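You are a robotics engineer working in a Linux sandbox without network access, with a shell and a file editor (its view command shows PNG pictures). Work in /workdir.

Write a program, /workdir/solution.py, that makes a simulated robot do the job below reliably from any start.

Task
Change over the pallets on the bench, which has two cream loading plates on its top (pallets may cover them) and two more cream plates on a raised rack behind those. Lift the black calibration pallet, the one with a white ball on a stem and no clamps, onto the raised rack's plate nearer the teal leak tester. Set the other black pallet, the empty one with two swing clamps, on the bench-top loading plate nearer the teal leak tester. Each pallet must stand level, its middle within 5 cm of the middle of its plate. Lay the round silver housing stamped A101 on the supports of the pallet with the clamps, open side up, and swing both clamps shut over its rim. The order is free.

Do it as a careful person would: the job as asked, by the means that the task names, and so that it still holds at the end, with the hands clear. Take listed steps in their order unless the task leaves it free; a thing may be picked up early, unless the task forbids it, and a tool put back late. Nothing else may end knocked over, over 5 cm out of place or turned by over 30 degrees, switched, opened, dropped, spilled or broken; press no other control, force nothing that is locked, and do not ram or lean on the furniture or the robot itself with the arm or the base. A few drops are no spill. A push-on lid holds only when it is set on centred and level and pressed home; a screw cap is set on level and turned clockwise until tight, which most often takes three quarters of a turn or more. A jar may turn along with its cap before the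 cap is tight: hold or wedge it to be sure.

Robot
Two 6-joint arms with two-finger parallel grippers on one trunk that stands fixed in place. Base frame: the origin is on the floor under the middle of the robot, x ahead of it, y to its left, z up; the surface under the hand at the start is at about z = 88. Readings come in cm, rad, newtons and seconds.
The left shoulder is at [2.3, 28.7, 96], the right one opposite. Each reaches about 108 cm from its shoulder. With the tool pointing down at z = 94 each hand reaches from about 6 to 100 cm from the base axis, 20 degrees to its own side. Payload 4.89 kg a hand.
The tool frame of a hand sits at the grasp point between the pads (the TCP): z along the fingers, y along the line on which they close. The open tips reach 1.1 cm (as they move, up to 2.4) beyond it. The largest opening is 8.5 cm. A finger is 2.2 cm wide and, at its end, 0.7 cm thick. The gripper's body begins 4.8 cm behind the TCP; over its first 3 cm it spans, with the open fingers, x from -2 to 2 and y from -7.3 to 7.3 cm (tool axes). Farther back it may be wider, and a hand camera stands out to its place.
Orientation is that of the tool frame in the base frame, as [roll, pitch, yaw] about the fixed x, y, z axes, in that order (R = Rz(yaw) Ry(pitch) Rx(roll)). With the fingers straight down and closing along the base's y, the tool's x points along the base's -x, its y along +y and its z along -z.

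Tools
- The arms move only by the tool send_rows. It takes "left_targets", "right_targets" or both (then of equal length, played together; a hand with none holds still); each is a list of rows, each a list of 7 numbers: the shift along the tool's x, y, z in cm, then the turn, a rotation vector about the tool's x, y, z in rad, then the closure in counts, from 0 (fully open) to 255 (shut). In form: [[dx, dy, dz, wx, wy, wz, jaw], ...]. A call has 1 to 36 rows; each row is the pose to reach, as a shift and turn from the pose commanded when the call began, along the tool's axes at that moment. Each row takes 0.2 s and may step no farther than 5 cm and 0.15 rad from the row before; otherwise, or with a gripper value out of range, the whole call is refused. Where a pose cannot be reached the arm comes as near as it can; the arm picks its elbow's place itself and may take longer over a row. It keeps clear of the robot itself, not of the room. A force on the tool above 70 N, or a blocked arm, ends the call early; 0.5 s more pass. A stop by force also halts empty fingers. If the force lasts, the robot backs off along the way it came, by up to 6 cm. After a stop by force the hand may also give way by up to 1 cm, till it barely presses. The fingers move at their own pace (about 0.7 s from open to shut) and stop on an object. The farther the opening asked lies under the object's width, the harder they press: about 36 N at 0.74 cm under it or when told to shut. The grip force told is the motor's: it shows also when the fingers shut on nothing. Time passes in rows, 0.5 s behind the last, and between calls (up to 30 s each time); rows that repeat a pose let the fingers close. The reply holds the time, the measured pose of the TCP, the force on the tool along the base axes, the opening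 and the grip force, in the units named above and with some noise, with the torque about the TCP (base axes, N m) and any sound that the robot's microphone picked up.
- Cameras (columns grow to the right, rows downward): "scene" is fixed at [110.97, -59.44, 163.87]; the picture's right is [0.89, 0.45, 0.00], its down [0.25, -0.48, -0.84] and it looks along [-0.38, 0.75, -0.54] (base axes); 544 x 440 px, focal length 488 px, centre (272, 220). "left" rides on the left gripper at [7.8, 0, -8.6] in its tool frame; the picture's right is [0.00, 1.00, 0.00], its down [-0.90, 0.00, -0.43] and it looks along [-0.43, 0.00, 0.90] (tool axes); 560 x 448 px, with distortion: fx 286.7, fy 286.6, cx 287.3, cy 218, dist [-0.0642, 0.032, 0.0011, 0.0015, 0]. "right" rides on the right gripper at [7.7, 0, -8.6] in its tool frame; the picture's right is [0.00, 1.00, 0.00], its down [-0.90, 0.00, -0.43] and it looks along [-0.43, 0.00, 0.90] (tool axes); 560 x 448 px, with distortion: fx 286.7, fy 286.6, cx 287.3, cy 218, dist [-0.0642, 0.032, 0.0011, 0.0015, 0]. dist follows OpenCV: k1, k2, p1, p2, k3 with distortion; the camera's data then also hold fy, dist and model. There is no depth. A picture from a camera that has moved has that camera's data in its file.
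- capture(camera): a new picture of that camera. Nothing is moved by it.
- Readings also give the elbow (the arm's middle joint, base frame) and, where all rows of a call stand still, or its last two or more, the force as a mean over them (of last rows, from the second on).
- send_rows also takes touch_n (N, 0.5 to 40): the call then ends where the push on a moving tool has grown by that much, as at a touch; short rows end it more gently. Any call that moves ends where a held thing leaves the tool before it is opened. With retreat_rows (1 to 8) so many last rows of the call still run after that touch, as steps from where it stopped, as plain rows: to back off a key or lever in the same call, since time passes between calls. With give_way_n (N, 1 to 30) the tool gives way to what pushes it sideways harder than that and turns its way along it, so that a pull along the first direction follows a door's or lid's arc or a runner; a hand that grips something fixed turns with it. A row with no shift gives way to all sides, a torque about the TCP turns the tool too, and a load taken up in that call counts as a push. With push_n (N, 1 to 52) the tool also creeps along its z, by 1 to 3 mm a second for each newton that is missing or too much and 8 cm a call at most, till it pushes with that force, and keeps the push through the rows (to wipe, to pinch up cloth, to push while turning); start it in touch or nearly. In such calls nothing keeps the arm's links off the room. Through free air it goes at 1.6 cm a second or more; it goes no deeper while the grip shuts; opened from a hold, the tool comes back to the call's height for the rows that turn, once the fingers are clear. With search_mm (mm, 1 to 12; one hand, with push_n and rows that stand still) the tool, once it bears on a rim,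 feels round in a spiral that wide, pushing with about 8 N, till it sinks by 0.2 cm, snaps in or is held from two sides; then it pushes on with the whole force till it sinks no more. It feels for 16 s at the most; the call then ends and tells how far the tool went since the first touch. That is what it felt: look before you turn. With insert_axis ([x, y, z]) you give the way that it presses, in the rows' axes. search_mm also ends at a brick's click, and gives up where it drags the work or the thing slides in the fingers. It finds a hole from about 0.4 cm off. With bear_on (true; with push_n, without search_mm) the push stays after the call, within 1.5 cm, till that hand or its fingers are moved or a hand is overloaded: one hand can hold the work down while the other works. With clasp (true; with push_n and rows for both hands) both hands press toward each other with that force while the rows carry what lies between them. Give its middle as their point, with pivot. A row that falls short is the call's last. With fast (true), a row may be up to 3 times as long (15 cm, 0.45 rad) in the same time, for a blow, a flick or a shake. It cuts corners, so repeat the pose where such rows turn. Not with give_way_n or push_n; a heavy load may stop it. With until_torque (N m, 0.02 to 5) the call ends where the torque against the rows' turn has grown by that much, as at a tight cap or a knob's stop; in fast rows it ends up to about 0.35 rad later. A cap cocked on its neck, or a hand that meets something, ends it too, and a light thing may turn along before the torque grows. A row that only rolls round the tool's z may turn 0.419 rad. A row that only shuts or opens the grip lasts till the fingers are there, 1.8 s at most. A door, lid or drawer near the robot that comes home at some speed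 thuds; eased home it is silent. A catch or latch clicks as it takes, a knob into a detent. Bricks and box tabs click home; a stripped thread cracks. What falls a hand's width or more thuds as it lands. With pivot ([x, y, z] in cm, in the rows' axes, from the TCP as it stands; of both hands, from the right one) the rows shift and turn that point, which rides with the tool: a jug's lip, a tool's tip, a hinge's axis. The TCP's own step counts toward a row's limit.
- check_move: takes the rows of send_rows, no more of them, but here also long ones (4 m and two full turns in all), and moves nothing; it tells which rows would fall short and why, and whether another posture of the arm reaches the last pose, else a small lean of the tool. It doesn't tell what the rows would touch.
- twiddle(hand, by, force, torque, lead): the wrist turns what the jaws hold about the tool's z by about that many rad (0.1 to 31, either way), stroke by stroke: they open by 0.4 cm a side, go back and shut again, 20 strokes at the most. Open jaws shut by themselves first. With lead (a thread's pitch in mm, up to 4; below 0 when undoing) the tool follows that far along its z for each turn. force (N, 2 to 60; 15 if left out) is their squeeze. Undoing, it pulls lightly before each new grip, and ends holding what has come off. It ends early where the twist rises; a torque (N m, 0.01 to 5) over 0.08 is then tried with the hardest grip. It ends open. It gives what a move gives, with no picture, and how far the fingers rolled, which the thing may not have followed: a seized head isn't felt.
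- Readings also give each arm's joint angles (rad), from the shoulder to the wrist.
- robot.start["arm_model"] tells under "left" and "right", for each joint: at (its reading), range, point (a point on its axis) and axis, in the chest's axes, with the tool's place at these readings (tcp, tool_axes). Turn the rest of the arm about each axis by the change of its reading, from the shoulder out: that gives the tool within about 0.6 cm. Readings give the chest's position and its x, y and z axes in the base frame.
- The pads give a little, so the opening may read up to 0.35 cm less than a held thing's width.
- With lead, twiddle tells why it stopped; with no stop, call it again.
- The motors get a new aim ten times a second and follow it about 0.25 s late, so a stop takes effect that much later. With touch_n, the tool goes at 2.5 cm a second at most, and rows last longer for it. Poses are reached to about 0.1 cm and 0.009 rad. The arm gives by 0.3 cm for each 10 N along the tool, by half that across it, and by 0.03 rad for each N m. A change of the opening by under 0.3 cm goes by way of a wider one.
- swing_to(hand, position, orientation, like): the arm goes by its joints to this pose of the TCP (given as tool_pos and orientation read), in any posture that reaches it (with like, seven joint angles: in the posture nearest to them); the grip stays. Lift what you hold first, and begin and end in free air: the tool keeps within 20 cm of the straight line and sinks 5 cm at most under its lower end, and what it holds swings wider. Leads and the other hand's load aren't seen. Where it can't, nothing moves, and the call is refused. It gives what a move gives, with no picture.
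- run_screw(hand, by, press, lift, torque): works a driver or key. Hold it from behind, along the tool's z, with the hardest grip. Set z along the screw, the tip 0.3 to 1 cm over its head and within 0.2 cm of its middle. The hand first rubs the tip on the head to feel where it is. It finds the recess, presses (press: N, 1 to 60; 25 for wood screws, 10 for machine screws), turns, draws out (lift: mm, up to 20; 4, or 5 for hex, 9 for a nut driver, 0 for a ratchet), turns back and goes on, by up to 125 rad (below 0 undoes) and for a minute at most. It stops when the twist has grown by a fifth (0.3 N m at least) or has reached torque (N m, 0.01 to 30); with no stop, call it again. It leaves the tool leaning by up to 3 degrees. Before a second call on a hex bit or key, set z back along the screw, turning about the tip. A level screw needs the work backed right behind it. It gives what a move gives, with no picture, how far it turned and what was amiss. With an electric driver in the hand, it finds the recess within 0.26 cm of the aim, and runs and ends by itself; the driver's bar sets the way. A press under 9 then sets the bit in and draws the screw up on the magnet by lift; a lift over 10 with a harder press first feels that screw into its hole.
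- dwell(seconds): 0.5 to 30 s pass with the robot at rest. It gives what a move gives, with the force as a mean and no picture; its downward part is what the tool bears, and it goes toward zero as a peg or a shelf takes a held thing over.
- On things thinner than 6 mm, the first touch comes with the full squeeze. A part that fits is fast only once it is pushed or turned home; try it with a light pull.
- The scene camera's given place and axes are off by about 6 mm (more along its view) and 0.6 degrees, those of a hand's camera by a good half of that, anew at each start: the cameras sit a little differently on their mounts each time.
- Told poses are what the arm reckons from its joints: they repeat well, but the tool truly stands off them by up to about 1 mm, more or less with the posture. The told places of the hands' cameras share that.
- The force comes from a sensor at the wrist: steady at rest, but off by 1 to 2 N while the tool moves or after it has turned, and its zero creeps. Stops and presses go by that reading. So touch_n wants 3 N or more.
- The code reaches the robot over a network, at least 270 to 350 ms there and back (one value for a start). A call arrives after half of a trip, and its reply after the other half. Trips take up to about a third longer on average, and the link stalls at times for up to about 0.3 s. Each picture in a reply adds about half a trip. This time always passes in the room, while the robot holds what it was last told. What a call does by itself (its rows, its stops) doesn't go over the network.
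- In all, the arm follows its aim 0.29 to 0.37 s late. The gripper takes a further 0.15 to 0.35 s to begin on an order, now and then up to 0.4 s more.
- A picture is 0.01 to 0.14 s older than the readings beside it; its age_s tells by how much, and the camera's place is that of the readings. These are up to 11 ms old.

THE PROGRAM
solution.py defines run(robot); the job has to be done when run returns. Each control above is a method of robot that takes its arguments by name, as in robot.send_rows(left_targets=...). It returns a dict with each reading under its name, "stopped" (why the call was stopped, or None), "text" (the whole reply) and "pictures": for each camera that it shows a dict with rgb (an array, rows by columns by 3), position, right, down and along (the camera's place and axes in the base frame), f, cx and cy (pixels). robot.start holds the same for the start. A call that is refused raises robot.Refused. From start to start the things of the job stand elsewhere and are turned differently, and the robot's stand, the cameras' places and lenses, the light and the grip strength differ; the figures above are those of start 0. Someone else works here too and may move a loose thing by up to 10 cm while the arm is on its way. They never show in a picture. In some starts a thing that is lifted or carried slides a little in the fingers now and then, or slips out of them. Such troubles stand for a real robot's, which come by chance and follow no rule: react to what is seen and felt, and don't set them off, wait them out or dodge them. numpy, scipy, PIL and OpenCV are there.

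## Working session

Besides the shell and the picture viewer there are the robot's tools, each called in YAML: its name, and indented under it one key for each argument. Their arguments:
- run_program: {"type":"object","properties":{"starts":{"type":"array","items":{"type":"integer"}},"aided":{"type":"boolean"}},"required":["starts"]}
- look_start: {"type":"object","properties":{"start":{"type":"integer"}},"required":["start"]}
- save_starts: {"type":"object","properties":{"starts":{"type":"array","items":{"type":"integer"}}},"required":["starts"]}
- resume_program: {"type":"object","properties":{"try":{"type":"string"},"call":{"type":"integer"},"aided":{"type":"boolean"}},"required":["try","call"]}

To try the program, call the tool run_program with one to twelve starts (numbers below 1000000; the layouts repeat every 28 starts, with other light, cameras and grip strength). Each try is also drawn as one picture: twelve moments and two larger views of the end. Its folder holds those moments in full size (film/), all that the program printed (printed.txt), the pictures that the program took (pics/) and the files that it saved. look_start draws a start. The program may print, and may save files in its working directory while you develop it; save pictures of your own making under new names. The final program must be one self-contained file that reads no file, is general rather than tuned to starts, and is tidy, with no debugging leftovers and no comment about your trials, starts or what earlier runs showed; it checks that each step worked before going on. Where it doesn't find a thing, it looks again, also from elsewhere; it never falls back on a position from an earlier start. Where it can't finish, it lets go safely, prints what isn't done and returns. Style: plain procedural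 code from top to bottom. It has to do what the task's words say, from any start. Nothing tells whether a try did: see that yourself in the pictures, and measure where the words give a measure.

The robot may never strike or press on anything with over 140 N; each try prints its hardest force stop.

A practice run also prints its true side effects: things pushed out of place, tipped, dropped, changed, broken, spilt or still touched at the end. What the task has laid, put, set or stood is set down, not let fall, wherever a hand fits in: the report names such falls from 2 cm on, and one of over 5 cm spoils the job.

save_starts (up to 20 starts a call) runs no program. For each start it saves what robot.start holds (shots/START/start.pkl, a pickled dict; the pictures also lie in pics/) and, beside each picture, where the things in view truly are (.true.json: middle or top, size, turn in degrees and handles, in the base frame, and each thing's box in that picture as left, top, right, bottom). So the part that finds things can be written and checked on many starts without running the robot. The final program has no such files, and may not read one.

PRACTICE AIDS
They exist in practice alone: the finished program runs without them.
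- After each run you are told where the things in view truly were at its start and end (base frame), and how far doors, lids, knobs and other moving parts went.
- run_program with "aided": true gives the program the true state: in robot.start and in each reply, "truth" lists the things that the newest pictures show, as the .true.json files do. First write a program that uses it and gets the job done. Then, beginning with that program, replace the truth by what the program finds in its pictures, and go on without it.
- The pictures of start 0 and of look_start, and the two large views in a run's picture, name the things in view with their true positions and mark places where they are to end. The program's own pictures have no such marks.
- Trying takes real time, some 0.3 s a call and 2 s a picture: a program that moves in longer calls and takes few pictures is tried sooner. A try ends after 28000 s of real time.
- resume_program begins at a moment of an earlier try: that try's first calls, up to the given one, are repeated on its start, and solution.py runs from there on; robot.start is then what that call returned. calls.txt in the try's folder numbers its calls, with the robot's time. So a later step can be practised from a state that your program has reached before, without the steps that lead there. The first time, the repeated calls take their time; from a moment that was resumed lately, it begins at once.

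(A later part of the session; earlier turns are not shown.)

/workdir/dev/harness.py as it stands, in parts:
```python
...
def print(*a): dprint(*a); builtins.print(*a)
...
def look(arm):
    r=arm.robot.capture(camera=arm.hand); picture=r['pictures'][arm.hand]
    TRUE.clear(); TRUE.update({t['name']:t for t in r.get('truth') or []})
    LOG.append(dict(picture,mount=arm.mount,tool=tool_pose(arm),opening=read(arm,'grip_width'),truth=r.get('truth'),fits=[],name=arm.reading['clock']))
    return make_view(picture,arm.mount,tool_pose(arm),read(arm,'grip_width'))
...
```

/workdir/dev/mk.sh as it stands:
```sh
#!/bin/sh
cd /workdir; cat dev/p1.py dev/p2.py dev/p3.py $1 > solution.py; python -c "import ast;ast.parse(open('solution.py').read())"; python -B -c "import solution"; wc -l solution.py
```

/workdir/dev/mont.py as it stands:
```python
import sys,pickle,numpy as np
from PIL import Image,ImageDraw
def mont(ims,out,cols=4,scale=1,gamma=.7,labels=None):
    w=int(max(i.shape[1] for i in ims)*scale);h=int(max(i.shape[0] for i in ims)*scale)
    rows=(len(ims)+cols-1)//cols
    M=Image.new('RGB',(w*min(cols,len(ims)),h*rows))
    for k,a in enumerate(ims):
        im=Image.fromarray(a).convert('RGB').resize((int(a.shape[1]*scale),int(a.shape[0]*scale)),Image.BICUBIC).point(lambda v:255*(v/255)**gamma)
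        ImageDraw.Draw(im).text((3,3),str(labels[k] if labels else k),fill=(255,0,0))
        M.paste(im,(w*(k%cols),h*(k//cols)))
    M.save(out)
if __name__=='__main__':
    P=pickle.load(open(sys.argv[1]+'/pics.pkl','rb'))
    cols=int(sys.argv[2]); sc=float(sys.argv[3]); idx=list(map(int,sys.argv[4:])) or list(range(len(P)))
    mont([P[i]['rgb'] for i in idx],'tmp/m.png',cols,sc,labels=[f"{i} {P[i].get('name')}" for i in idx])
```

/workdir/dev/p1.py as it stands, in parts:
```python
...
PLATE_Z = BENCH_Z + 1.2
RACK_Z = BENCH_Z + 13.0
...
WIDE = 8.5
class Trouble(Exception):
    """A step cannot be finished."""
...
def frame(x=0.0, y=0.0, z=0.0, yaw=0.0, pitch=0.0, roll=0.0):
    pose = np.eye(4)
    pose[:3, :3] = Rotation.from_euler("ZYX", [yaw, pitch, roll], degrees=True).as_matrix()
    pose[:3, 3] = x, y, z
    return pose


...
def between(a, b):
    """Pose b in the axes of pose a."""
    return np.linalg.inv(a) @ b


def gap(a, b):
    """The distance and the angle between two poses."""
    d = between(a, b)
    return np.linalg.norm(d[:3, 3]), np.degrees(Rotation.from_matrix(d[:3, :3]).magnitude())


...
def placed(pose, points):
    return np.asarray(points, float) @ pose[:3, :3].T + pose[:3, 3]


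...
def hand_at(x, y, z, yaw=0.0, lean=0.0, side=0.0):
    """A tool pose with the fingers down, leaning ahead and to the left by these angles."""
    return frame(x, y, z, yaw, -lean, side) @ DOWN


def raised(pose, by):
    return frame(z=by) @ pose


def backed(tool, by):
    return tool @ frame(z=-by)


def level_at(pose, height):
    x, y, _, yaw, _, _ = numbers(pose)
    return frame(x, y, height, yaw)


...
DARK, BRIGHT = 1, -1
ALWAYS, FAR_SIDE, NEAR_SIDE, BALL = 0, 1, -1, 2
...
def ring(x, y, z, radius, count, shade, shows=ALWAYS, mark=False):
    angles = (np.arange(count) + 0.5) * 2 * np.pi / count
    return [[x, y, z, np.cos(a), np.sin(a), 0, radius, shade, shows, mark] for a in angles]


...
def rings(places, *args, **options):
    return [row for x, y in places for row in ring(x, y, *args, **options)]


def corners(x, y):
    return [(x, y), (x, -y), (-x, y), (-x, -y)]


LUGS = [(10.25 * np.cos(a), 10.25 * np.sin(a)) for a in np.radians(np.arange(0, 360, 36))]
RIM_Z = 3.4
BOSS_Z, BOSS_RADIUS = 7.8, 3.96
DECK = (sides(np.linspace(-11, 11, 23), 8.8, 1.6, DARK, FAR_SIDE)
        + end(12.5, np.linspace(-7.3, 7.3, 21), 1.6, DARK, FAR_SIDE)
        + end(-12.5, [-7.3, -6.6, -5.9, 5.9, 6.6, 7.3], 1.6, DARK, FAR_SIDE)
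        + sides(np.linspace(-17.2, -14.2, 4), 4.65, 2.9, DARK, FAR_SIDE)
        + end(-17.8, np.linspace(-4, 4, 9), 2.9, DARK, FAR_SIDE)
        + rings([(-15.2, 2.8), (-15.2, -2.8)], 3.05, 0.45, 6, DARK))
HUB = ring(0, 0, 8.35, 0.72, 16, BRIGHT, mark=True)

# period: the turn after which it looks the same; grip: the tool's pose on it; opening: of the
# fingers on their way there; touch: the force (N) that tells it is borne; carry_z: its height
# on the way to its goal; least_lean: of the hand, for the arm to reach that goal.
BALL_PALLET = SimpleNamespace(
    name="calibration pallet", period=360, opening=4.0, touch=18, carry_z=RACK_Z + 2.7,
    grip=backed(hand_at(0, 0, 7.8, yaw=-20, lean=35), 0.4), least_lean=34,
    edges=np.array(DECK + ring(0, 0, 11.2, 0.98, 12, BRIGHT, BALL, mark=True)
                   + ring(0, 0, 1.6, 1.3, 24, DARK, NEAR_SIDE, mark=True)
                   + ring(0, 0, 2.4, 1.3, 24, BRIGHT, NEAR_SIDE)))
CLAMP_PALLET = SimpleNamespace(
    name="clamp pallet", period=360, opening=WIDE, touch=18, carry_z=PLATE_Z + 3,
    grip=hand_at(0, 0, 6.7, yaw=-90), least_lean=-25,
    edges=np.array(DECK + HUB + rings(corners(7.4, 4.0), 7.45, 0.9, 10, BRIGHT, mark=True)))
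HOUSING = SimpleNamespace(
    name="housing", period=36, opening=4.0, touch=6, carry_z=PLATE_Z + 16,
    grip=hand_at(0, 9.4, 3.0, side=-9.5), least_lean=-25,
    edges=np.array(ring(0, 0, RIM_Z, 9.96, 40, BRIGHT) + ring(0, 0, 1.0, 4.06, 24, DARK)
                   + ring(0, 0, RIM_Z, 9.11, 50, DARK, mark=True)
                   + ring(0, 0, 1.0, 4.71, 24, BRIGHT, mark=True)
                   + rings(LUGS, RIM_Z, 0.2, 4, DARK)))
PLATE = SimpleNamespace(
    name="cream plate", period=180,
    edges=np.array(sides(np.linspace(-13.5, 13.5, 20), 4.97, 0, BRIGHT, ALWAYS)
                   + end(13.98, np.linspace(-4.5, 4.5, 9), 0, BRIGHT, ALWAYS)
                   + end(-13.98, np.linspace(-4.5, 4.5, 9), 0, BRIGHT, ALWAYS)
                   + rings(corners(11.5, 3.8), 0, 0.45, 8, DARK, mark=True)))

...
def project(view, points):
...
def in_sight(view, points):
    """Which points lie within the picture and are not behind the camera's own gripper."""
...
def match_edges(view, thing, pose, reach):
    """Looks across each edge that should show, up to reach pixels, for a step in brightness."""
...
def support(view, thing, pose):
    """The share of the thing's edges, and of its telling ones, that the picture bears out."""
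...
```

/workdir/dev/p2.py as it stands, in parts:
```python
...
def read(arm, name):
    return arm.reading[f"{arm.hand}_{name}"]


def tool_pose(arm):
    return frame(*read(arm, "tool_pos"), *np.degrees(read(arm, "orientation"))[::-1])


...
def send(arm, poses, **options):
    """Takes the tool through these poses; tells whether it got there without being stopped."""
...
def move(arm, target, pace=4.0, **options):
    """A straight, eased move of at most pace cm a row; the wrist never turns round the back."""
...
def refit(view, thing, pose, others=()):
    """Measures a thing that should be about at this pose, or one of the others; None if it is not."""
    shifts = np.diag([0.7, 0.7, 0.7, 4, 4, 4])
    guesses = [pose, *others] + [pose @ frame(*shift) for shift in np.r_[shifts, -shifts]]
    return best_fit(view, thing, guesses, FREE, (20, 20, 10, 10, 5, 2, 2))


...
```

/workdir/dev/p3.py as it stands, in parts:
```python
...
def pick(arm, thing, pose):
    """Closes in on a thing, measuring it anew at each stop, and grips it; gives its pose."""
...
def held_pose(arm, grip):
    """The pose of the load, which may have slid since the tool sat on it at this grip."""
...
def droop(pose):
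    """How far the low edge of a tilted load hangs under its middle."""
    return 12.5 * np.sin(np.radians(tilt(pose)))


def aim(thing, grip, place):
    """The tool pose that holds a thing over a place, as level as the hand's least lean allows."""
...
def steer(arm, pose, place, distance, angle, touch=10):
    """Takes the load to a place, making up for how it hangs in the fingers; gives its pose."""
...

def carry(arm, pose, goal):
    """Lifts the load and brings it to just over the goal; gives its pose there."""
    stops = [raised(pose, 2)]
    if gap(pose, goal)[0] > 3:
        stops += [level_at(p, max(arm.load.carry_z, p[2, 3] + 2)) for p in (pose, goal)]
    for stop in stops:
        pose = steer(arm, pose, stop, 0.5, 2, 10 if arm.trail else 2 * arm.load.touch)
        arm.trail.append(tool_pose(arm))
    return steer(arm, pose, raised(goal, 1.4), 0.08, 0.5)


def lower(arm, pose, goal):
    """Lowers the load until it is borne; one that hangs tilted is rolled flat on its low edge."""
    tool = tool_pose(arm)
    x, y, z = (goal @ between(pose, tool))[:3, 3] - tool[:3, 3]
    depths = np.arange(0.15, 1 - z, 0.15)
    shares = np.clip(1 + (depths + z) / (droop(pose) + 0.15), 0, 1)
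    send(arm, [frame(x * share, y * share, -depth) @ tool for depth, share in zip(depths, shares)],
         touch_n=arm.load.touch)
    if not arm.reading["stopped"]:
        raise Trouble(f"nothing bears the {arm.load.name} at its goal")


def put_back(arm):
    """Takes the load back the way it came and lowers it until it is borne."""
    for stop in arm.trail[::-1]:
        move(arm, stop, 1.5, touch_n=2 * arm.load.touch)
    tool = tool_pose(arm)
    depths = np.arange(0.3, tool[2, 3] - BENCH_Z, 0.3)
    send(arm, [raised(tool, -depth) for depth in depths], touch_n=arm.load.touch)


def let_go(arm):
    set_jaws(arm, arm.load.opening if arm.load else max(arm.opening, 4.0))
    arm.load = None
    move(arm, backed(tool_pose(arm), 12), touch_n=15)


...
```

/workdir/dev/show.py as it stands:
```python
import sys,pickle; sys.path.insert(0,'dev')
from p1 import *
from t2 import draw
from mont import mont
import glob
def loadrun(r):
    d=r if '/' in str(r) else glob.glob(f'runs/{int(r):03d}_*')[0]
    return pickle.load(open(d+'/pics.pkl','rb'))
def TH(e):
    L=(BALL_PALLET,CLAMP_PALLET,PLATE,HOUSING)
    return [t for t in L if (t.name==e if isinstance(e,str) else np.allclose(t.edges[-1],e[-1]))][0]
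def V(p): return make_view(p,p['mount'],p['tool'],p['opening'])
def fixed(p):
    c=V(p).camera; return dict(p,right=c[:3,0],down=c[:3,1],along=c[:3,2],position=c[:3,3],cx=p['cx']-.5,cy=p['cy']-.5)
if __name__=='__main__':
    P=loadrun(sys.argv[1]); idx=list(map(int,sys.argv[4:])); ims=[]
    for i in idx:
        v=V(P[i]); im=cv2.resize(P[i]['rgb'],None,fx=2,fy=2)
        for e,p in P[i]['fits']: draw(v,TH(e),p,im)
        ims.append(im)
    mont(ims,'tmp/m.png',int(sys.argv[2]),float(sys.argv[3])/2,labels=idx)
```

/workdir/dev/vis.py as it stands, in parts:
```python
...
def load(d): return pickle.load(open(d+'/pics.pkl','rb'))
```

```bash
cd /workdir && python - <<'E'
import pickle
s=pickle.load(open('shots/15/start.pkl','rb'))
print([k for k in s]); print(s['text'][:1500])
E
sed -n 1,40p runs/012_start7/calls.txt | cut -c1-200 | tail -12
```

```text
['stopped', 'text', 'clock', 'left_tool_pos', 'left_orientation', 'left_ft_force', 'left_torque', 'left_grip_width', 'left_grip_force', 'left_joint angles', 'left_elbow', 'right_tool_pos', 'right_orientation', 'right_ft_force', 'right_torque', 'right_grip_width', 'right_grip_force', 'right_joint angles', 'right_elbow', 'chest position', 'chest axes', 'pictures', 'arm_model']
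clock: 0.0
left_tool_pos: [33.61, 19.37, 132.79]
left_orientation: [3.14, 0.0, 3.141]
left_ft_force: [0.0, 0.0, 0.0]
left_torque: [0.0, 0.0, 0.0]
left_grip_width: 8.52
left_grip_force: 0.1
left_joint angles: [0.302, -0.253, 0.0, 1.293, 1.038, 1.571, 0.302]
left_elbow: [-4.4, 44.5, 137.1]
right_tool_pos: [44.46, -16.47, 123.73]
right_orientation: [-3.141, 0.0, 3.141]
right_ft_force: [0.0, 0.0, 0.0]
right_torque: [0.0, 0.0, 0.0]
right_grip_width: 8.52
right_grip_force: 0.1
right_joint angles: [0.291, -0.091, 0.0, 1.414, 1.325, 1.571, 0.291]
right_elbow: [2.11, -42.39, 138.32]
chest position: [0.01, -0.01, 96.01]
chest axes: [[1.0, -0.0002, 0.0], [0.0002, 1.0, 0.0], [0.0, 0.0, 1.0]]
29 74.7 s send_rows
30 75.0 s capture
31 90.8 s send_rows
32 91.1 s capture
33 93.1 s send_rows
34 93.4 s capture
35 97.5 s send_rows
36 99.7 s send_rows
37 115.4 s send_rows
38 121.8 s send_rows
39 124.0 s send_rows
40 125.9 s send_rows
```

```bash
cd /workdir && python - <<'E'
import sys; sys.path.insert(0,'dev')
from show import *
P=loadrun('runs/012_start15')
pose=frame(70.5,-2.5,89.25,0.3)
ims=[]
for i in range(len(P[:26])):
    if i<2: continue
    v=V(P[i]); c=placed(pose,[0,0,5.0])
    if in_sight(v,c[None])[0]:
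        d=v.camera[:3,3]-c; el=np.degrees(np.arcsin(d[2]/np.linalg.norm(d))); px=project(v,c)
        print(i,round(el),np.linalg.norm(d).round(),px.round())
        if el<62:
            r=int(287*9/np.linalg.norm(d)); M=np.array([[250/r,0,250-px[0]*250/r],[0,250/r,250-px[1]*250/r]])
            im=cv2.warpAffine(P[i]['rgb'],M,(500,500),flags=cv2.INTER_CUBIC)
            im=(255*(im/255.)**0.6).astype(np.uint8); ims.append(im)
print(len(ims))
mont(ims[:6],'tmp/m.png',3,0.9,labels=list(range(6)))
E
```

```text
7 46 45.0 [106. 207.]
8 44 43.0 [ 94. 215.]
9 24 39.0 [ 73. 211.]
10 16 34.0 [ 10. 251.]
14 34 37.0 [ 45. 129.]
19 46 45.0 [108. 207.]
20 44 42.0 [ 92. 215.]
21 57 35.0 [283. 163.]
22 58 32.0 [283. 160.]
23 71 24.0 [285. 183.]
24 62 17.0 [281. 230.]
25 54 13.0 [282. 270.]
10
```

View /workdir/tmp/m.png

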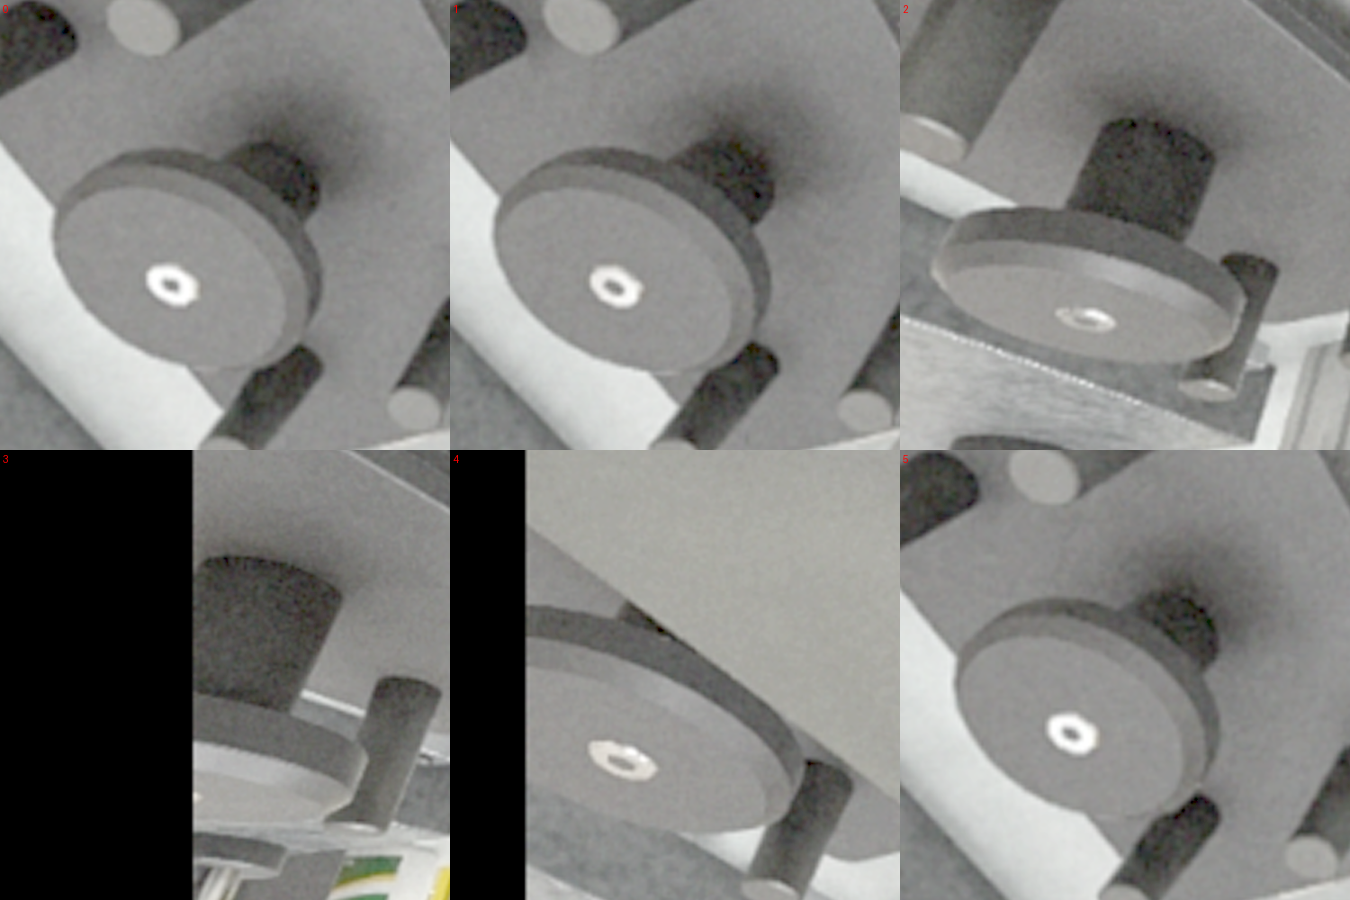

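```bash
cd /workdir && grep -n " 13[0-9]\.[0-9] s\| 14[0-9]\.[0-9] s" runs/012_start15/calls.txt; cat > dev/e1.py <<'E'

def _run(robot):
    arm=SimpleNamespace(robot=robot, hand='left', side=1, reading=robot.start,opening=WIDE, mount=frame(0.18,0.08,-0.12,-0.4,0.23,0.08), load=None, trail=[])
    thing=CLAMP_PALLET; pose=frame(70.5,-2.53,89.3,0.3)
    for z in (4.9,5.5):
        thing.grip=hand_at(0,0,z,yaw=-90)
        try:
            p=pick(arm,thing,pose); rest=p
            t0=tool_pose(arm); g=between(p,t0)
            for dz in (1.0,1.3):
                move(arm,raised(t0,dz),0.5); p=held_pose(arm,g)
            arm.reading=robot.dwell(seconds=3); p=held_pose(arm,g)
            move(arm,t0,0.3)
        except Trouble as t: print(t)
        let_go(arm)
        pose=refit(look(arm),thing,pose)
E
cat dev/harness.py dev/e1.py > tmp/x.py; dev/mk.sh tmp/x.py
```

```text
49:49 132.5 s send_rows
50:50 132.8 s capture
51:51 137.5 s send_rows
52:52 137.8 s capture
53:53 141.3 s send_rows
54:54 141.7 s capture
55:55 144.7 s send_rows
56:56 145.0 s capture
57:57 148.3 s send_rows
58:58 148.6 s capture
792 solution.py
```

resume_program:
  try: "012_start15"
  call: 50
  aided: true

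```text
start 15: the program ran to its end; ended at 218 s after 36 calls; force stops 0; side effects: none; picture: runs/013_start15/film.png
truly, at the start (base frame, cm): calibration pallet middle [67.9, 22.5, 95.3], turned -90.0 degrees; left buffer slot top [102.8, 22.5, 101.0], turned -90.0 degrees; fixture pallet middle [67.8, -2.5, 94.7], turned -90.0 degrees; left loading station top [70.5, 22.5, 89.2], turned -90.0 degrees; cast housing middle [41.4, -33.2, 89.7], turned 40.0 degrees; seat of pallet twenty-two top [70.5, -2.5, 96.7], turned -90.0 degrees; left swing clamp of pallet twenty-two middle [79.7, 5.2, 101.6], turned to 95.0 degrees (shut 0.0, open 95.0); right swing clamp of pallet twenty-two middle [61.3, -10.2, 101.6], turned to 95.0 degrees (shut 0.0, open 95.0); probe plunger middle [78.0, -35.0, 104.2], slid to -0.0 (shut 0.0, open 6.0); probe carriage middle [84.1, -34.8, 114.7], slid to 0.0 (shut 0.0, open 9.0)
truly, at the end (base frame, cm): calibration pallet middle [100.1, 22.5, 107.1], turned -90.0 degrees; left buffer slot top [102.8, 22.5, 101.0], turned -90.0 degrees; fixture pallet middle [67.9, -2.5, 94.7], turned -90.0 degrees; left loading station top [70.5, 22.5, 89.2], turned -90.0 degrees; cast housing middle [41.4, -33.2, 89.7], turned 40.0 degrees; seat of pallet twenty-two top [70.5, -2.5, 96.7], turned -90.0 degrees; left swing clamp of pallet twenty-two middle [79.7, 5.2, 101.6], turned to 95.0 degrees (shut 0.0, open 95.0); right swing clamp of pallet twenty-two middle [61.3, -10.2, 101.6], turned to 95.0 degrees (shut 0.0, open 95.0); probe plunger middle [78.0, -35.0, 104.2], slid to -0.0 (shut 0.0, open 6.0); probe carriage middle [84.1, -34.8, 114.7], slid to 0.0 (shut 0.0, open 9.0); parts brush middle [103.0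, -23.0, 89.7], turned -2.0 degrees
truly, parts that move: left swing clamp of pallet twenty-two turns from 0 (shut) to 95 (open) degrees: 95 at the start, 95 to 95 on the way, 95 at the end; right swing clamp of pallet twenty-two turns from 0 (shut) to 95 (open) degrees: 95 at the start, 95 to 95 on the way, 95 at the end; probe plunger slides from 0 (shut) to 60 (open) mm: -0 at the start, -0 to -0 on the way, -0 at the end; probe carriage slides from 0 (shut) to 90 (open) mm: 0 at the start, 0 to 0 on the way, 0 at the end; lid latch turns from 0 (shut) to 95 (open) degrees: 0 at the start, 0 to 0 on the way, 0 at the end; leak tester lid turns from 0 (shut) to 100 (open) degrees: -0 at the start, -0 to -0 on the way, -0 at the end; tester reset button slides from 0 (shut) to 3 (open) mm: -0 at the start, -0 to -0 on the way, -0 at the end; leak test button slides from 0 (shut) to 3 (open) mm: -0 at the start, -0 to -0 on the way, -0 at the end
```

```bash
cd /workdir && cut -c1-170 runs/013_start15/log.txt; python dev/show.py runs/013_start15 3 0.9 3 5 6; grep -B1 -A12 "w0.[789]" runs/012_start5/log.txt | grep -A1 -B1 housi | cut -c1-170 | sed -n 1,22p
```

```text
   t134.8 [ 70.55  -2.44 106.17 -89.47   0.29   0.03] F[-3.2, -2.0, 0.5] T[0.25, -0.44, -0.06] w8.52 g0.1 
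   pic0 fit clamp [70.55 -2.49 89.32  0.31 -0.24 -0.06] s0.95 err [ 0.1  -0.    0.08] true [67.8, -2.5, 94.7] -90.0 0
   t139.8 [ 70.47  -2.57  98.28 -89.53  -0.23   0.21] F[-0.3, -0.3, -0.1] T[0.04, -0.06, -0.01] w8.52 g0.0 
   pic1 fit clamp [70.53 -2.49 89.31  0.31 -0.26  0.13] s0.79 err [ 0.08 -0.02  0.07] true [67.8, -2.5, 94.7] -90.0 0
   t143.7 [ 70.56  -2.53  94.24 -89.99  -0.23   0.21] F[0.0, 0.1, 0.0] T[-0.01, 0.01, 0.0] w8.52 g0.0 
   pic2 fit clamp [70.56 -2.51 89.25  0.29 -0.49 -0.41] s0.80 err [ 0.09  0.01 -0.  ] true [67.8, -2.5, 94.7] -90.0 0
   t147.7 [ 70.52  -2.53  94.23 -89.99  -0.11   0.32] F[1.4, -0.4, -0.2] T[-0.02, 0.0, 0.23] w7.88 g19.9 
   pic3 fit clamp [70.5  -2.52 89.26  0.24 -0.85 -0.62] s0.77 err [-0.01  0.03 -0.01] true [67.8, -2.5, 94.7] -90.0 0
   t151.3 [ 70.48  -2.49  94.43 -89.99   0.     0.49] F[-1.9, 0.4, -21.8] T[0.0, -0.15, -0.04] w7.88 g19.5 
   pic4 fit clamp [70.63 -2.49 89.46  0.29 -1.38 -0.32] s0.80 err [0.07 0.03 0.07] true [67.8, -2.5, 94.8] -90.0 1
   t155.1 [ 70.66  -2.56  96.27 -89.99  -0.11   0.49] F[-0.3, 0.1, -25.2] T[0.0, -0.38, -0.01] w7.88 g19.4 
   pic5 fit clamp [71.05 -2.57 91.16  0.31 -2.91 -0.73] s0.79 err [0.04 0.08 0.09] true [68.1, -2.6, 96.4] -90.0 3
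   pic6 fit clamp [71.02 -2.56 91.18  0.31 -2.45 -0.62] s0.83 err [0.06 0.08 0.13] true [68.1, -2.6, 96.4] -90.0 2
   t165.7 [ 70.48  -2.5   94.54 -89.93  -0.11   0.02] F[3.1, -0.6, -18.9] T[-0.07, -0.3, 0.06] w7.88 g19.8 
   t168.1 [ 70.41  -2.54  94.58 -90.05   0.     0.02] F[0.0, 0.2, -0.5] T[-0.01, 0.02, 0.01] w8.52 g0.1 
   t174.2 [ 70.27  -2.58 106.25 -89.99   0.23   0.38] F[-0.2, -0.1, -0.5] T[-0.02, -0.03, -0.02] w8.52 g0.0 
   pic7 fit clamp [70.54 -2.46 89.33  0.34 -0.26 -0.03] s0.95 err [-0.01  0.03  0.08] true [67.9, -2.5, 94.7] -90.0 0
   t176.4 [ 70.49  -2.39 106.83 -89.47  -0.23   0.72] F[0.1, -0.4, -0.7] T[0.04, 0.01, 0.0] w8.52 g0.0 
   pic8 fit clamp [70.55 -2.48 89.32  0.33 -0.23 -0.02] s0.94 err [0.   0.01 0.08] true [67.9, -2.5, 94.7] -90.0 0
   t181.4 [ 70.47  -2.42  98.87 -89.47   0.     0.02] F[0.1, -0.5, 0.5] T[0.1, 0.02, 0.0] w8.52 g0.0 
   pic9 fit clamp [70.55 -2.49 89.32  0.34 -0.3   0.13] s0.82 err [-0.   -0.02  0.07] true [67.9, -2.5, 94.7] -90.0 0
   t185.2 [ 70.49  -2.48  94.82 -89.99   0.    -0.03] F[-0.2, 0.4, 0.8] T[-0.09, -0.02, -0.01] w8.52 g0.1 
   pic10 fit clamp [70.59 -2.48 89.26  0.32 -0.63 -0.15] s0.77 err [ 0.    0.02 -0.  ] true [67.9, -2.5, 94.7] -90.0 0
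   t189.3 [ 70.5   -2.48  94.8  -90.05   0.06   0.21] F[1.6, -0.9, 1.8] T[0.05, 0.61, -0.09] w7.88 g19.5 
   pic11 fit clamp [70.62 -2.48 89.21  0.33 -0.5  -0.08] s0.84 err [ 0.04  0.01 -0.04] true [67.9, -2.5, 94.7] -90.0 0
   t193.1 [ 70.47  -2.56  94.95 -89.99   0.23   0.49] F[-3.0, 0.5, -23.8] T[-0.05, -0.26, -0.02] w7.88 g19.6 
   pic12 fit clamp [70.68 -2.56 89.38  0.33 -1.26 -0.07] s0.81 err [ 0.13  0.03 -0.01] true [67.8, -2.6, 94.8] -90.0 1
   t196.8 [ 70.54  -2.5   96.86 -89.99  -0.11   0.21] F[0.1, 0.0, -23.4] T[-0.03, -0.09, -0.03] w7.96 g20.6 
   pic13 fit clamp [70.62 -2.55 91.6   1.11  0.9   1.31] s0.65 err [-0.12 -0.22  1.21] true [68.2, -2.5, 95.9] -90.0 8
   pic14 fit clamp [70.65 -2.55 91.06  0.95 -0.91 -2.54] s0.65 err [-0.27  0.14  0.58] true [68.2, -2.5, 95.9] -90.0 8
   t207.8 [ 70.45  -2.5   95.21 -89.99   0.11   0.03] F[1.5, -2.7, -12.6] T[-0.07, -0.36, 0.06] w7.88 g20.1 
   t211.2 [ 70.44  -2.52  95.26 -89.99   0.23   0.09] F[0.0, 0.2, 0.3] T[-0.04, 0.01, -0.02] w8.52 g0.0 
   t217.2 [ 70.4   -2.44 106.82 -89.99   0.23   0.09] F[-0.3, 0.4, -0.7] T[-0.06, -0.04, -0.02] w8.52 g0.1 
   pic15 fit clamp [70.57 -2.48 89.32  0.24 -0.25 -0.09] s0.95 err [0.01 0.02 0.08] true [67.9, -2.5, 94.7] -90.0 0
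```

View /workdir/tmp/m.png

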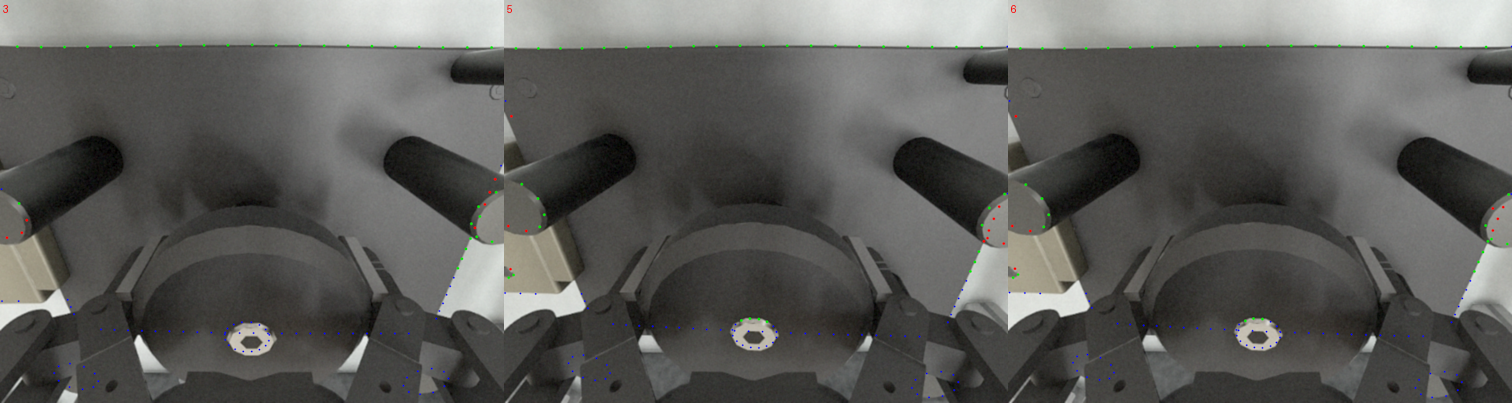

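```bash
cd /workdir && python - <<'E'
import re
s=open('dev/p1.py').read()
old=s[s.index("# period: the turn"):s.index("PLATE = SimpleNamespace(")]
new='''# period: the turn after which it looks the same; grip: the tool's pose on it; opening: of the
# fingers on their way there; touch: the force (N) that tells it is borne; clear: its pose when just
# lifted off; carry_z: the height it is carried over; least_lean: of the hand, to reach its goal.
BALL_PALLET = SimpleNamespace(
    name="calibration pallet", period=360, opening=4.0, touch=18, least_lean=34,
    grip=backed(hand_at(0, 0, 7.8, yaw=-20, lean=35), 0.4),
    clear=frame(z=1.4), carry_z=RACK_Z + 1.3,
    edges=np.array(DECK + ring(0, 0, 11.2, 0.98, 12, BRIGHT, BALL, mark=True)
                   + ring(0, 0, 1.6, 1.3, 24, DARK, NEAR_SIDE, mark=True)
                   + ring(0, 0, 2.4, 1.3, 24, BRIGHT, NEAR_SIDE)))
# Held by its central disc and tipped towards the tan block, so that both pads bear the same load.
CLAMP_PALLET = SimpleNamespace(
    name="clamp pallet", period=360, opening=WIDE, touch=18, least_lean=-25,
    grip=hand_at(0, 0, 6.5, yaw=-90),
    clear=frame(x=-12.5, z=0.5, pitch=-11) @ frame(x=12.5), carry_z=PLATE_Z + 1.0,
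    edges=np.array(DECK + HUB + rings(POSTS, 7.45, 0.9, 10, BRIGHT, mark=True)
                   + rings(POSTS, 1.6, 0.9, 20, DARK, NEAR_SIDE, mark=True)))
HOUSING = SimpleNamespace(
    name="housing", period=36, opening=4.0, touch=6, least_lean=-25,
    grip=hand_at(0, 9.4, 3.0, side=-9.5),
    clear=frame(z=1.4), carry_z=PLATE_Z + 14.6,
    edges=np.array(ring(0, 0, RIM_Z, 9.96, 40, BRIGHT) + ring(0, 0, 1.0, 4.06, 24, DARK)
                   + ring(0, 0, RIM_Z, 9.11, 50, DARK, mark=True)
                   + ring(0, 0, 1.0, 4.71, 24, BRIGHT, mark=True)
                   + rings(LUGS, RIM_Z, 0.2, 4, DARK)))
'''
s=s.replace(old,new).replace("RIM_Z = 3.4\n","POSTS = corners(7.4, 4.0)\nRIM_Z = 3.4\n")
open('dev/p1.py','w').write(s)
E
cat > dev/t8.py <<'E'
import sys; sys.path.insert(0,'dev')
from show import *
exec(open('dev/p2.py').read())
np.set_printoptions(precision=2,suppress=True,linewidth=200)
T=CLAMP_PALLET; nb=80
for r in sys.argv[1:]:
    P=loadrun('runs/'+r); out=[]
    for i,p in enumerate(P[:45]):
        for n,pose in p['fits']:
            if n==T.name:
                v=V(p); q=refit(v,T,pose)
                if q is None: out.append(f'{i}:None'); continue
                m=match_edges(v,T,q,4)
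                t={t['name']:t for t in p['truth']}.get('fixture pallet')
                e=placed(q,[-2.63,0,5.47])-t['centre']
                out.append(f"{i}:s{support(v,T,q):.2f} {m.agrees[-nb:].sum()}/{m.shown[-nb:].sum()} e{np.hypot(*e[:2]):.2f},{e[2]:.2f}")
    print(r,' | '.join(out[:10]))
E
python dev/t8.py 011_start1 011_start2 011_start3 012_start4 012_start5 012_start6 012_start13 012_start15
```

```text
011_start1 20:s0.90 19/23 e0.04,0.10 | 21:s0.90 16/21 e0.05,0.06 | 22:s0.91 16/30 e0.11,0.07 | 23:s0.76 12/29 e0.10,0.06 | 24:s0.57 1/15 e0.08,0.06 | 25:s0.63 4/15 e0.06,0.06 | 26:s0.59 1/15 e0.09,0.09 | 27:s0.67 3/15 e0.04,0.17 | 28:s0.58 3/16 e0.02,0.15 | 29:s0.56 3/16 e0.01,0.07
011_start2 21:s0.91 12/24 e0.16,0.03 | 22:s0.88 11/23 e0.16,0.00 | 23:s0.84 10/30 e0.16,-0.03 | 24:s0.67 12/32 e0.15,-0.02 | 25:s0.57 4/17 e0.15,-0.01 | 26:s0.59 4/17 e0.25,-0.01 | 27:s0.61 4/17 e0.24,0.04 | 28:s0.57 4/17 e0.18,-0.01 | 29:s0.62 5/18 e0.23,-0.05 | 30:s0.61 5/17 e0.16,-0.04
011_start3 21:s0.89 16/23 e0.05,-0.01 | 22:s0.89 13/21 e0.06,0.04 | 23:s0.85 11/30 e0.10,0.03 | 24:s0.71 11/30 e0.12,0.05 | 25:s0.60 2/16 e0.11,0.04 | 26:s0.60 2/16 e0.10,0.05 | 27:s0.64 3/16 e0.09,0.07 | 28:s0.62 2/16 e0.06,0.14 | 29:s0.64 3/16 e0.05,0.12 | 30:s0.60 2/16 e0.06,0.09
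012_start4 20:s0.86 16/23 e0.03,0.08 | 21:s0.87 14/21 e0.04,0.08 | 22:s0.83 11/30 e0.10,0.04 | 23:s0.72 12/30 e0.08,0.08 | 24:s0.57 2/17 e0.10,0.07 | 25:s0.65 6/17 e0.10,0.06 | 26:s0.56 2/18 e0.07,0.09 | 27:s0.56 1/18 e0.10,0.13 | 28:s0.62 2/16 e0.06,0.15 | 29:s0.57 3/17 e0.05,0.15
012_start5 20:s0.91 15/23 e0.07,-0.02 | 21:s0.90 15/22 e0.07,0.01 | 22:s0.84 11/30 e0.06,-0.04 | 23:s0.71 12/30 e0.05,-0.02 | 24:s0.58 1/16 e0.06,-0.00 | 25:s0.56 1/16 e0.08,-0.02 | 26:s0.62 3/16 e0.15,0.03 | 27:s0.65 2/15 e0.11,0.03 | 28:s0.65 2/15 e0.08,0.05 | 29:s0.65 3/15 e0.07,0.04
012_start6 20:s0.91 13/24 e0.02,0.06 | 21:s0.87 9/23 e0.02,0.06 | 22:s0.79 10/30 e0.04,0.08 | 23:s0.67 13/32 e0.05,0.06 | 24:s0.68 8/16 e0.10,0.06 | 25:s0.71 9/16 e0.09,0.05 | 26:s0.66 7/16 e0.13,0.09 | 27:s0.67 8/16 e0.08,0.05 | 28:s0.65 7/16 e0.10,0.04 | 29:s0.63 7/16 e0.11,0.05
012_start13 20:s0.82 14/24 e0.12,0.10 | 21:s0.80 12/25 e0.14,0.10 | 22:s0.84 11/30 e0.09,0.16 | 23:s0.70 11/31 e0.14,0.16 | 24:s0.55 3/17 e0.14,0.16 | 25:s0.59 3/17 e0.12,0.15 | 26:s0.66 6/17 e0.09,0.19 | 27:s0.70 6/16 e0.14,0.15 | 28:s0.57 2/17 e0.06,0.27 | 29:None
012_start15 21:s0.84 16/24 e0.05,0.08 | 22:s0.82 14/23 e0.05,0.08 | 23:s0.83 13/30 e0.12,0.08 | 24:s0.69 12/30 e0.09,0.06 | 25:s0.62 4/16 e0.11,0.08 | 26:s0.66 5/16 e0.11,0.09 | 27:s0.70 7/16 e0.02,0.16 | 30:s0.83 14/22 e0.03,0.14 | 31:s0.84 14/23 e0.06,0.16 | 32:s0.83 11/30 e0.11,0.11
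```

```bash
cd /workdir && cat > dev/t9.py <<'E'
import sys; sys.path.insert(0,'dev')
from show import *
import p1
np.set_printoptions(precision=2,suppress=True,linewidth=200)
T=p1.CLAMP_PALLET; D=[]
for r in '011_start1 011_start2 011_start3 012_start4 012_start5 012_start6 012_start13 012_start15'.split():
    P=loadrun('runs/'+r)
    for i,p in enumerate(P[:31]):
        for n,pose in p['fits']:
            if n==T.name and gap(V(p).camera,pose)[0]<30: D.append((V(p),pose))
print(len(D))
def sc(E):
    T.edges=np.array(E); ms=[match_edges(v,T,q,4) for v,q in D]
    return sum(m.agrees.sum() for m in ms)/sum(m.shown.sum() for m in ms)
for z in (1.4,1.5,1.6,1.7,1.8):
    print(z,np.array([sc(rings(POSTS,z,r,20,DARK,NEAR_SIDE)) for r in (0.7,0.8,0.9,1.0,1.05,1.1,1.2)]))
for z in (7.35,7.45,7.5,7.55):
    print(z,np.array([sc(rings(POSTS,z,r,10,BRIGHT)) for r in (0.7,0.8,0.85,0.9,0.95,1.0,1.1)]))
for z in (1.5,1.6,1.7):
    print('col',z,np.array([sc(rings([(8.9,8),(-8.9,-8)],z,r,20,DARK,NEAR_SIDE)) for r in (0.5,0.6,0.7,0.8,0.9,1.0)]))
E
python dev/t9.py
```

```text
66
1.4 [0.03 0.21 0.7  0.79 0.49 0.26 0.32]
1.5 [0.02 0.07 0.51 0.93 0.77 0.41 0.19]
1.6 [0.03 0.02 0.23 0.93 0.95 0.74 0.07]
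1.7 [0.04 0.03 0.06 0.75 0.99 0.96 0.11]
1.8 [0.05 0.04 0.02 0.36 0.95 0.99 0.52]
7.35 [0.02 0.33 0.51 0.63 0.66 0.48 0.15]
7.45 [0.01 0.16 0.58 0.64 0.67 0.41 0.32]
7.5 [0.01 0.16 0.53 0.63 0.63 0.38 0.34]
7.55 [0.02 0.19 0.41 0.61 0.58 0.42 0.33]
col 1.5 [0.48 0.28 0.42 0.3  0.36 0.17]
col 1.6 [0.79 0.24 0.4  0.34 0.4  0.19]
col 1.7 [0.81 0.43 0.25 0.38 0.42 0.23]
```

```bash
cd /workdir && python - <<'E'
s=open('dev/p1.py').read()
s=s.replace('''    edges=np.array(DECK + HUB + rings(POSTS, 7.45, 0.9, 10, BRIGHT, mark=True)
                   + rings(POSTS, 1.6, 0.9, 20, DARK, NEAR_SIDE, mark=True)))''','''    edges=np.array(DECK + HUB + rings(POSTS, 7.45, 0.92, 8, BRIGHT, FAR_SIDE)
                   + rings(POSTS, 7.45, 0.92, 14, BRIGHT, NEAR_SIDE, mark=True)
                   + rings(POSTS, 1.6, 1.03, 14, DARK, NEAR_SIDE, mark=True)))''')
open('dev/p1.py','w').write(s)
E
sed -i 's/nb=80/nb=56/' dev/t8.py; python dev/t8.py 011_start1 011_start2 012_start5 012_start13 012_start15 013_start15; cat dev/t1.py
```

```text
011_start1 20:s0.96 16/16 e0.04,0.11 | 21:s0.94 15/15 e0.05,0.07 | 22:s0.98 20/20 e0.10,0.08 | 23:s0.94 24/24 e0.09,0.07 | 24:s0.88 12/12 e0.07,0.07 | 25:s0.89 12/12 e0.07,0.09 | 26:s0.88 12/12 e0.09,0.10 | 27:s0.89 12/12 e0.02,0.18 | 28:s0.85 12/12 e0.03,0.16 | 29:s0.85 12/12 e0.01,0.08
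011_start2 21:s1.00 14/14 e0.17,0.05 | 22:s0.98 13/13 e0.16,0.02 | 23:s0.97 22/22 e0.16,-0.02 | 24:s0.93 24/24 e0.12,-0.01 | 25:s0.88 12/12 e0.10,0.02 | 26:s0.90 12/12 e0.19,0.02 | 27:s0.86 12/12 e0.20,0.06 | 28:s0.84 12/12 e0.14,0.01 | 29:s0.84 12/12 e0.15,0.00 | 30:s0.80 11/12 e0.14,-0.01
012_start5 20:s0.97 15/15 e0.08,0.00 | 21:s0.96 16/16 e0.07,0.03 | 22:s0.98 20/20 e0.06,-0.03 | 23:s0.91 23/24 e0.07,-0.01 | 24:s0.87 12/12 e0.08,0.00 | 25:s0.88 12/12 e0.09,-0.02 | 26:s0.89 12/12 e0.16,0.05 | 27:s0.88 12/12 e0.11,0.03 | 28:s0.85 12/12 e0.10,0.06 | 29:s0.85 12/12 e0.10,0.05
012_start13 20:s0.93 17/17 e0.11,0.11 | 21:s0.95 16/16 e0.14,0.10 | 22:s0.97 21/21 e0.09,0.16 | 23:s0.92 23/24 e0.13,0.17 | 24:s0.84 12/12 e0.10,0.18 | 25:s0.84 12/12 e0.09,0.17 | 26:s0.86 12/12 e0.05,0.25 | 27:s0.84 12/12 e0.07,0.20 | 28:s0.83 12/12 e0.04,0.28 | 29:s0.81 12/12 e0.05,0.16
012_start15 21:s0.95 16/16 e0.05,0.08 | 22:s0.95 16/16 e0.05,0.08 | 23:s0.97 20/20 e0.12,0.08 | 24:s0.93 24/24 e0.07,0.07 | 25:s0.89 12/12 e0.10,0.10 | 26:s0.87 12/12 e0.09,0.11 | 27:s0.85 11/11 e0.05,0.17 | 30:s0.95 16/16 e0.03,0.15 | 31:s0.95 15/15 e0.06,0.16 | 32:s0.97 20/20 e0.10,0.11
013_start15 0:s0.96 21/21 e0.09,0.09 | 1:s0.88 14/15 e0.07,0.08 | 2:s0.89 12/12 e0.11,0.13 | 3:s0.90 12/12 e0.10,0.16 | 4:s0.83 10/12 e0.05,0.09 | 5:s0.78 9/12 e0.10,0.13 | 6:s0.80 10/12 e0.11,0.18 | 7:s0.97 22/22 e0.03,0.08 | 8:s0.98 22/22 e0.01,0.08 | 9:s0.90 16/17 e0.03,0.08
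import sys,pickle,json,time; sys.path.insert(0,'dev')
from p1 import *
np.set_printoptions(precision=1,suppress=True,linewidth=170)
def tool(s,h):
    T=np.eye(4); T[:3,:3]=Rotation.from_euler('xyz',s[h+'_orientation']).as_matrix(); T[:3,3]=s[h+'_tool_pos']; return T
for n in range(20):
    s=pickle.load(open(f'shots/{n}/start.pkl','rb'))
    V={c:make_view(p,np.eye(4),None if c=='scene' else tool(s,c),8.5) for c,p in s['pictures'].items()}
    T={t['name']:t for c in V for t in json.load(open(f'shots/{n}/pics/000_{c}.true.json'))['things']}
    o=np.array(T['left loading station']['top'])
    print(n,'mount',numbers(between(V['left'].tool,V['left'].camera)),V['left'].focal[0],'teal',[(len(p),(np.median(p,0)-o)[:2].round().tolist() if len(p) else 0) for p in map(teal_places,V.values())])
    t=time.time()
    for th,z,c,tr in [(BALL_PALLET,PLATE_Z,'left',o),(CLAMP_PALLET,PLATE_Z,'left',o-[0,25,0]),(HOUSING,BENCH_Z,'left',np.array(T['cast housing']['centre'])-[0,0,1.7]),(HOUSING,BENCH_Z,'right',np.array(T['cast housing']['centre'])-[0,0,1.7])]:
        print('   ',th.name[:5],*[f"{numbers(p)[:3]-tr} {support(V[c],th,p):.2f}" for p in scan(V[c],th,z)],end='')
    print('  %.1fs'%(time.time()-t))
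```

```bash
cd /workdir && python dev/t1.py | grep -o "clamp.*housi" | cut -c1-60 | sed 's/housi.*//' | paste -sd' ' | cut -c1-1500
python - <<'E'
s=open('dev/p3.py').read()
old=s[s.index("def carry("):s.index("def put_back(")]
new='''def carry(arm, pose, goal):
    """Lifts the load and brings it to just clear of the goal; gives its pose there."""
    thing, height = arm.load, pose[2, 3] + droop(pose)
    stops = [level_at(pose, height)]
    if gap(pose, goal)[0] > 3:
        stops += [level_at(p, max(thing.carry_z, height)) for p in (pose, goal)]
    for stop in stops:
        pose = steer(arm, pose, stop @ thing.clear, 0.5, 3, 10 if arm.trail else 2 * thing.touch)
        arm.trail.append(tool_pose(arm))
    return steer(arm, pose, goal @ thing.clear, 0.08, 0.5)


def lower(arm, pose, goal):
    """Lowers the load until it is borne; one that hangs tilted is rolled flat on its low edge."""
    grip = between(pose, tool_pose(arm))
    landing = aim(arm.load, grip, goal)
    flat = frame(*(goal @ grip - landing)[:3, 3]) @ landing
    send(arm, path([tool_pose(arm), landing, flat, raised(flat, -2.2)], np.linspace(0, 1, 37)[1:]),
         touch_n=arm.load.touch)
    if not arm.reading["stopped"]:
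        raise Trouble(f"nothing bears the {arm.load.name} at its goal")


'''
s=s.replace(old,new)
open('dev/p3.py','w').write(s)
E
grep -A14 "w0.8[0-9] g2" runs/012_start5/log.txt | cut -c1-170 | sed -n 1,22p
```

```text
clamp [-0.1  0.4 -0.8] 0.89     clamp     clamp [ 0.8 -0.3  0. ] 0.74     clamp [-0.1 -0.3 -0.4] 0.93     clamp     clamp [ 0.1 -0.1 -0.6] 0.97     clamp [0.1 0.1 0.4] 0.95     clamp [-0.2  0.4 -0.4] 0.97     clamp [-0.4 -0.1 -0.5] 0.96     clamp [ 0.6 -0.4 -1. ] 0.74     clamp [ 0.4  0.3 -0.3] 0.76     clamp [ 0.8 -0.   0. ] 0.78     clamp     clamp [ 0.3  0.5 -0.4] 0.97     clamp     clamp     clamp [ 0.3  0.2 -0.2] 0.99     clamp     clamp     clamp    
```

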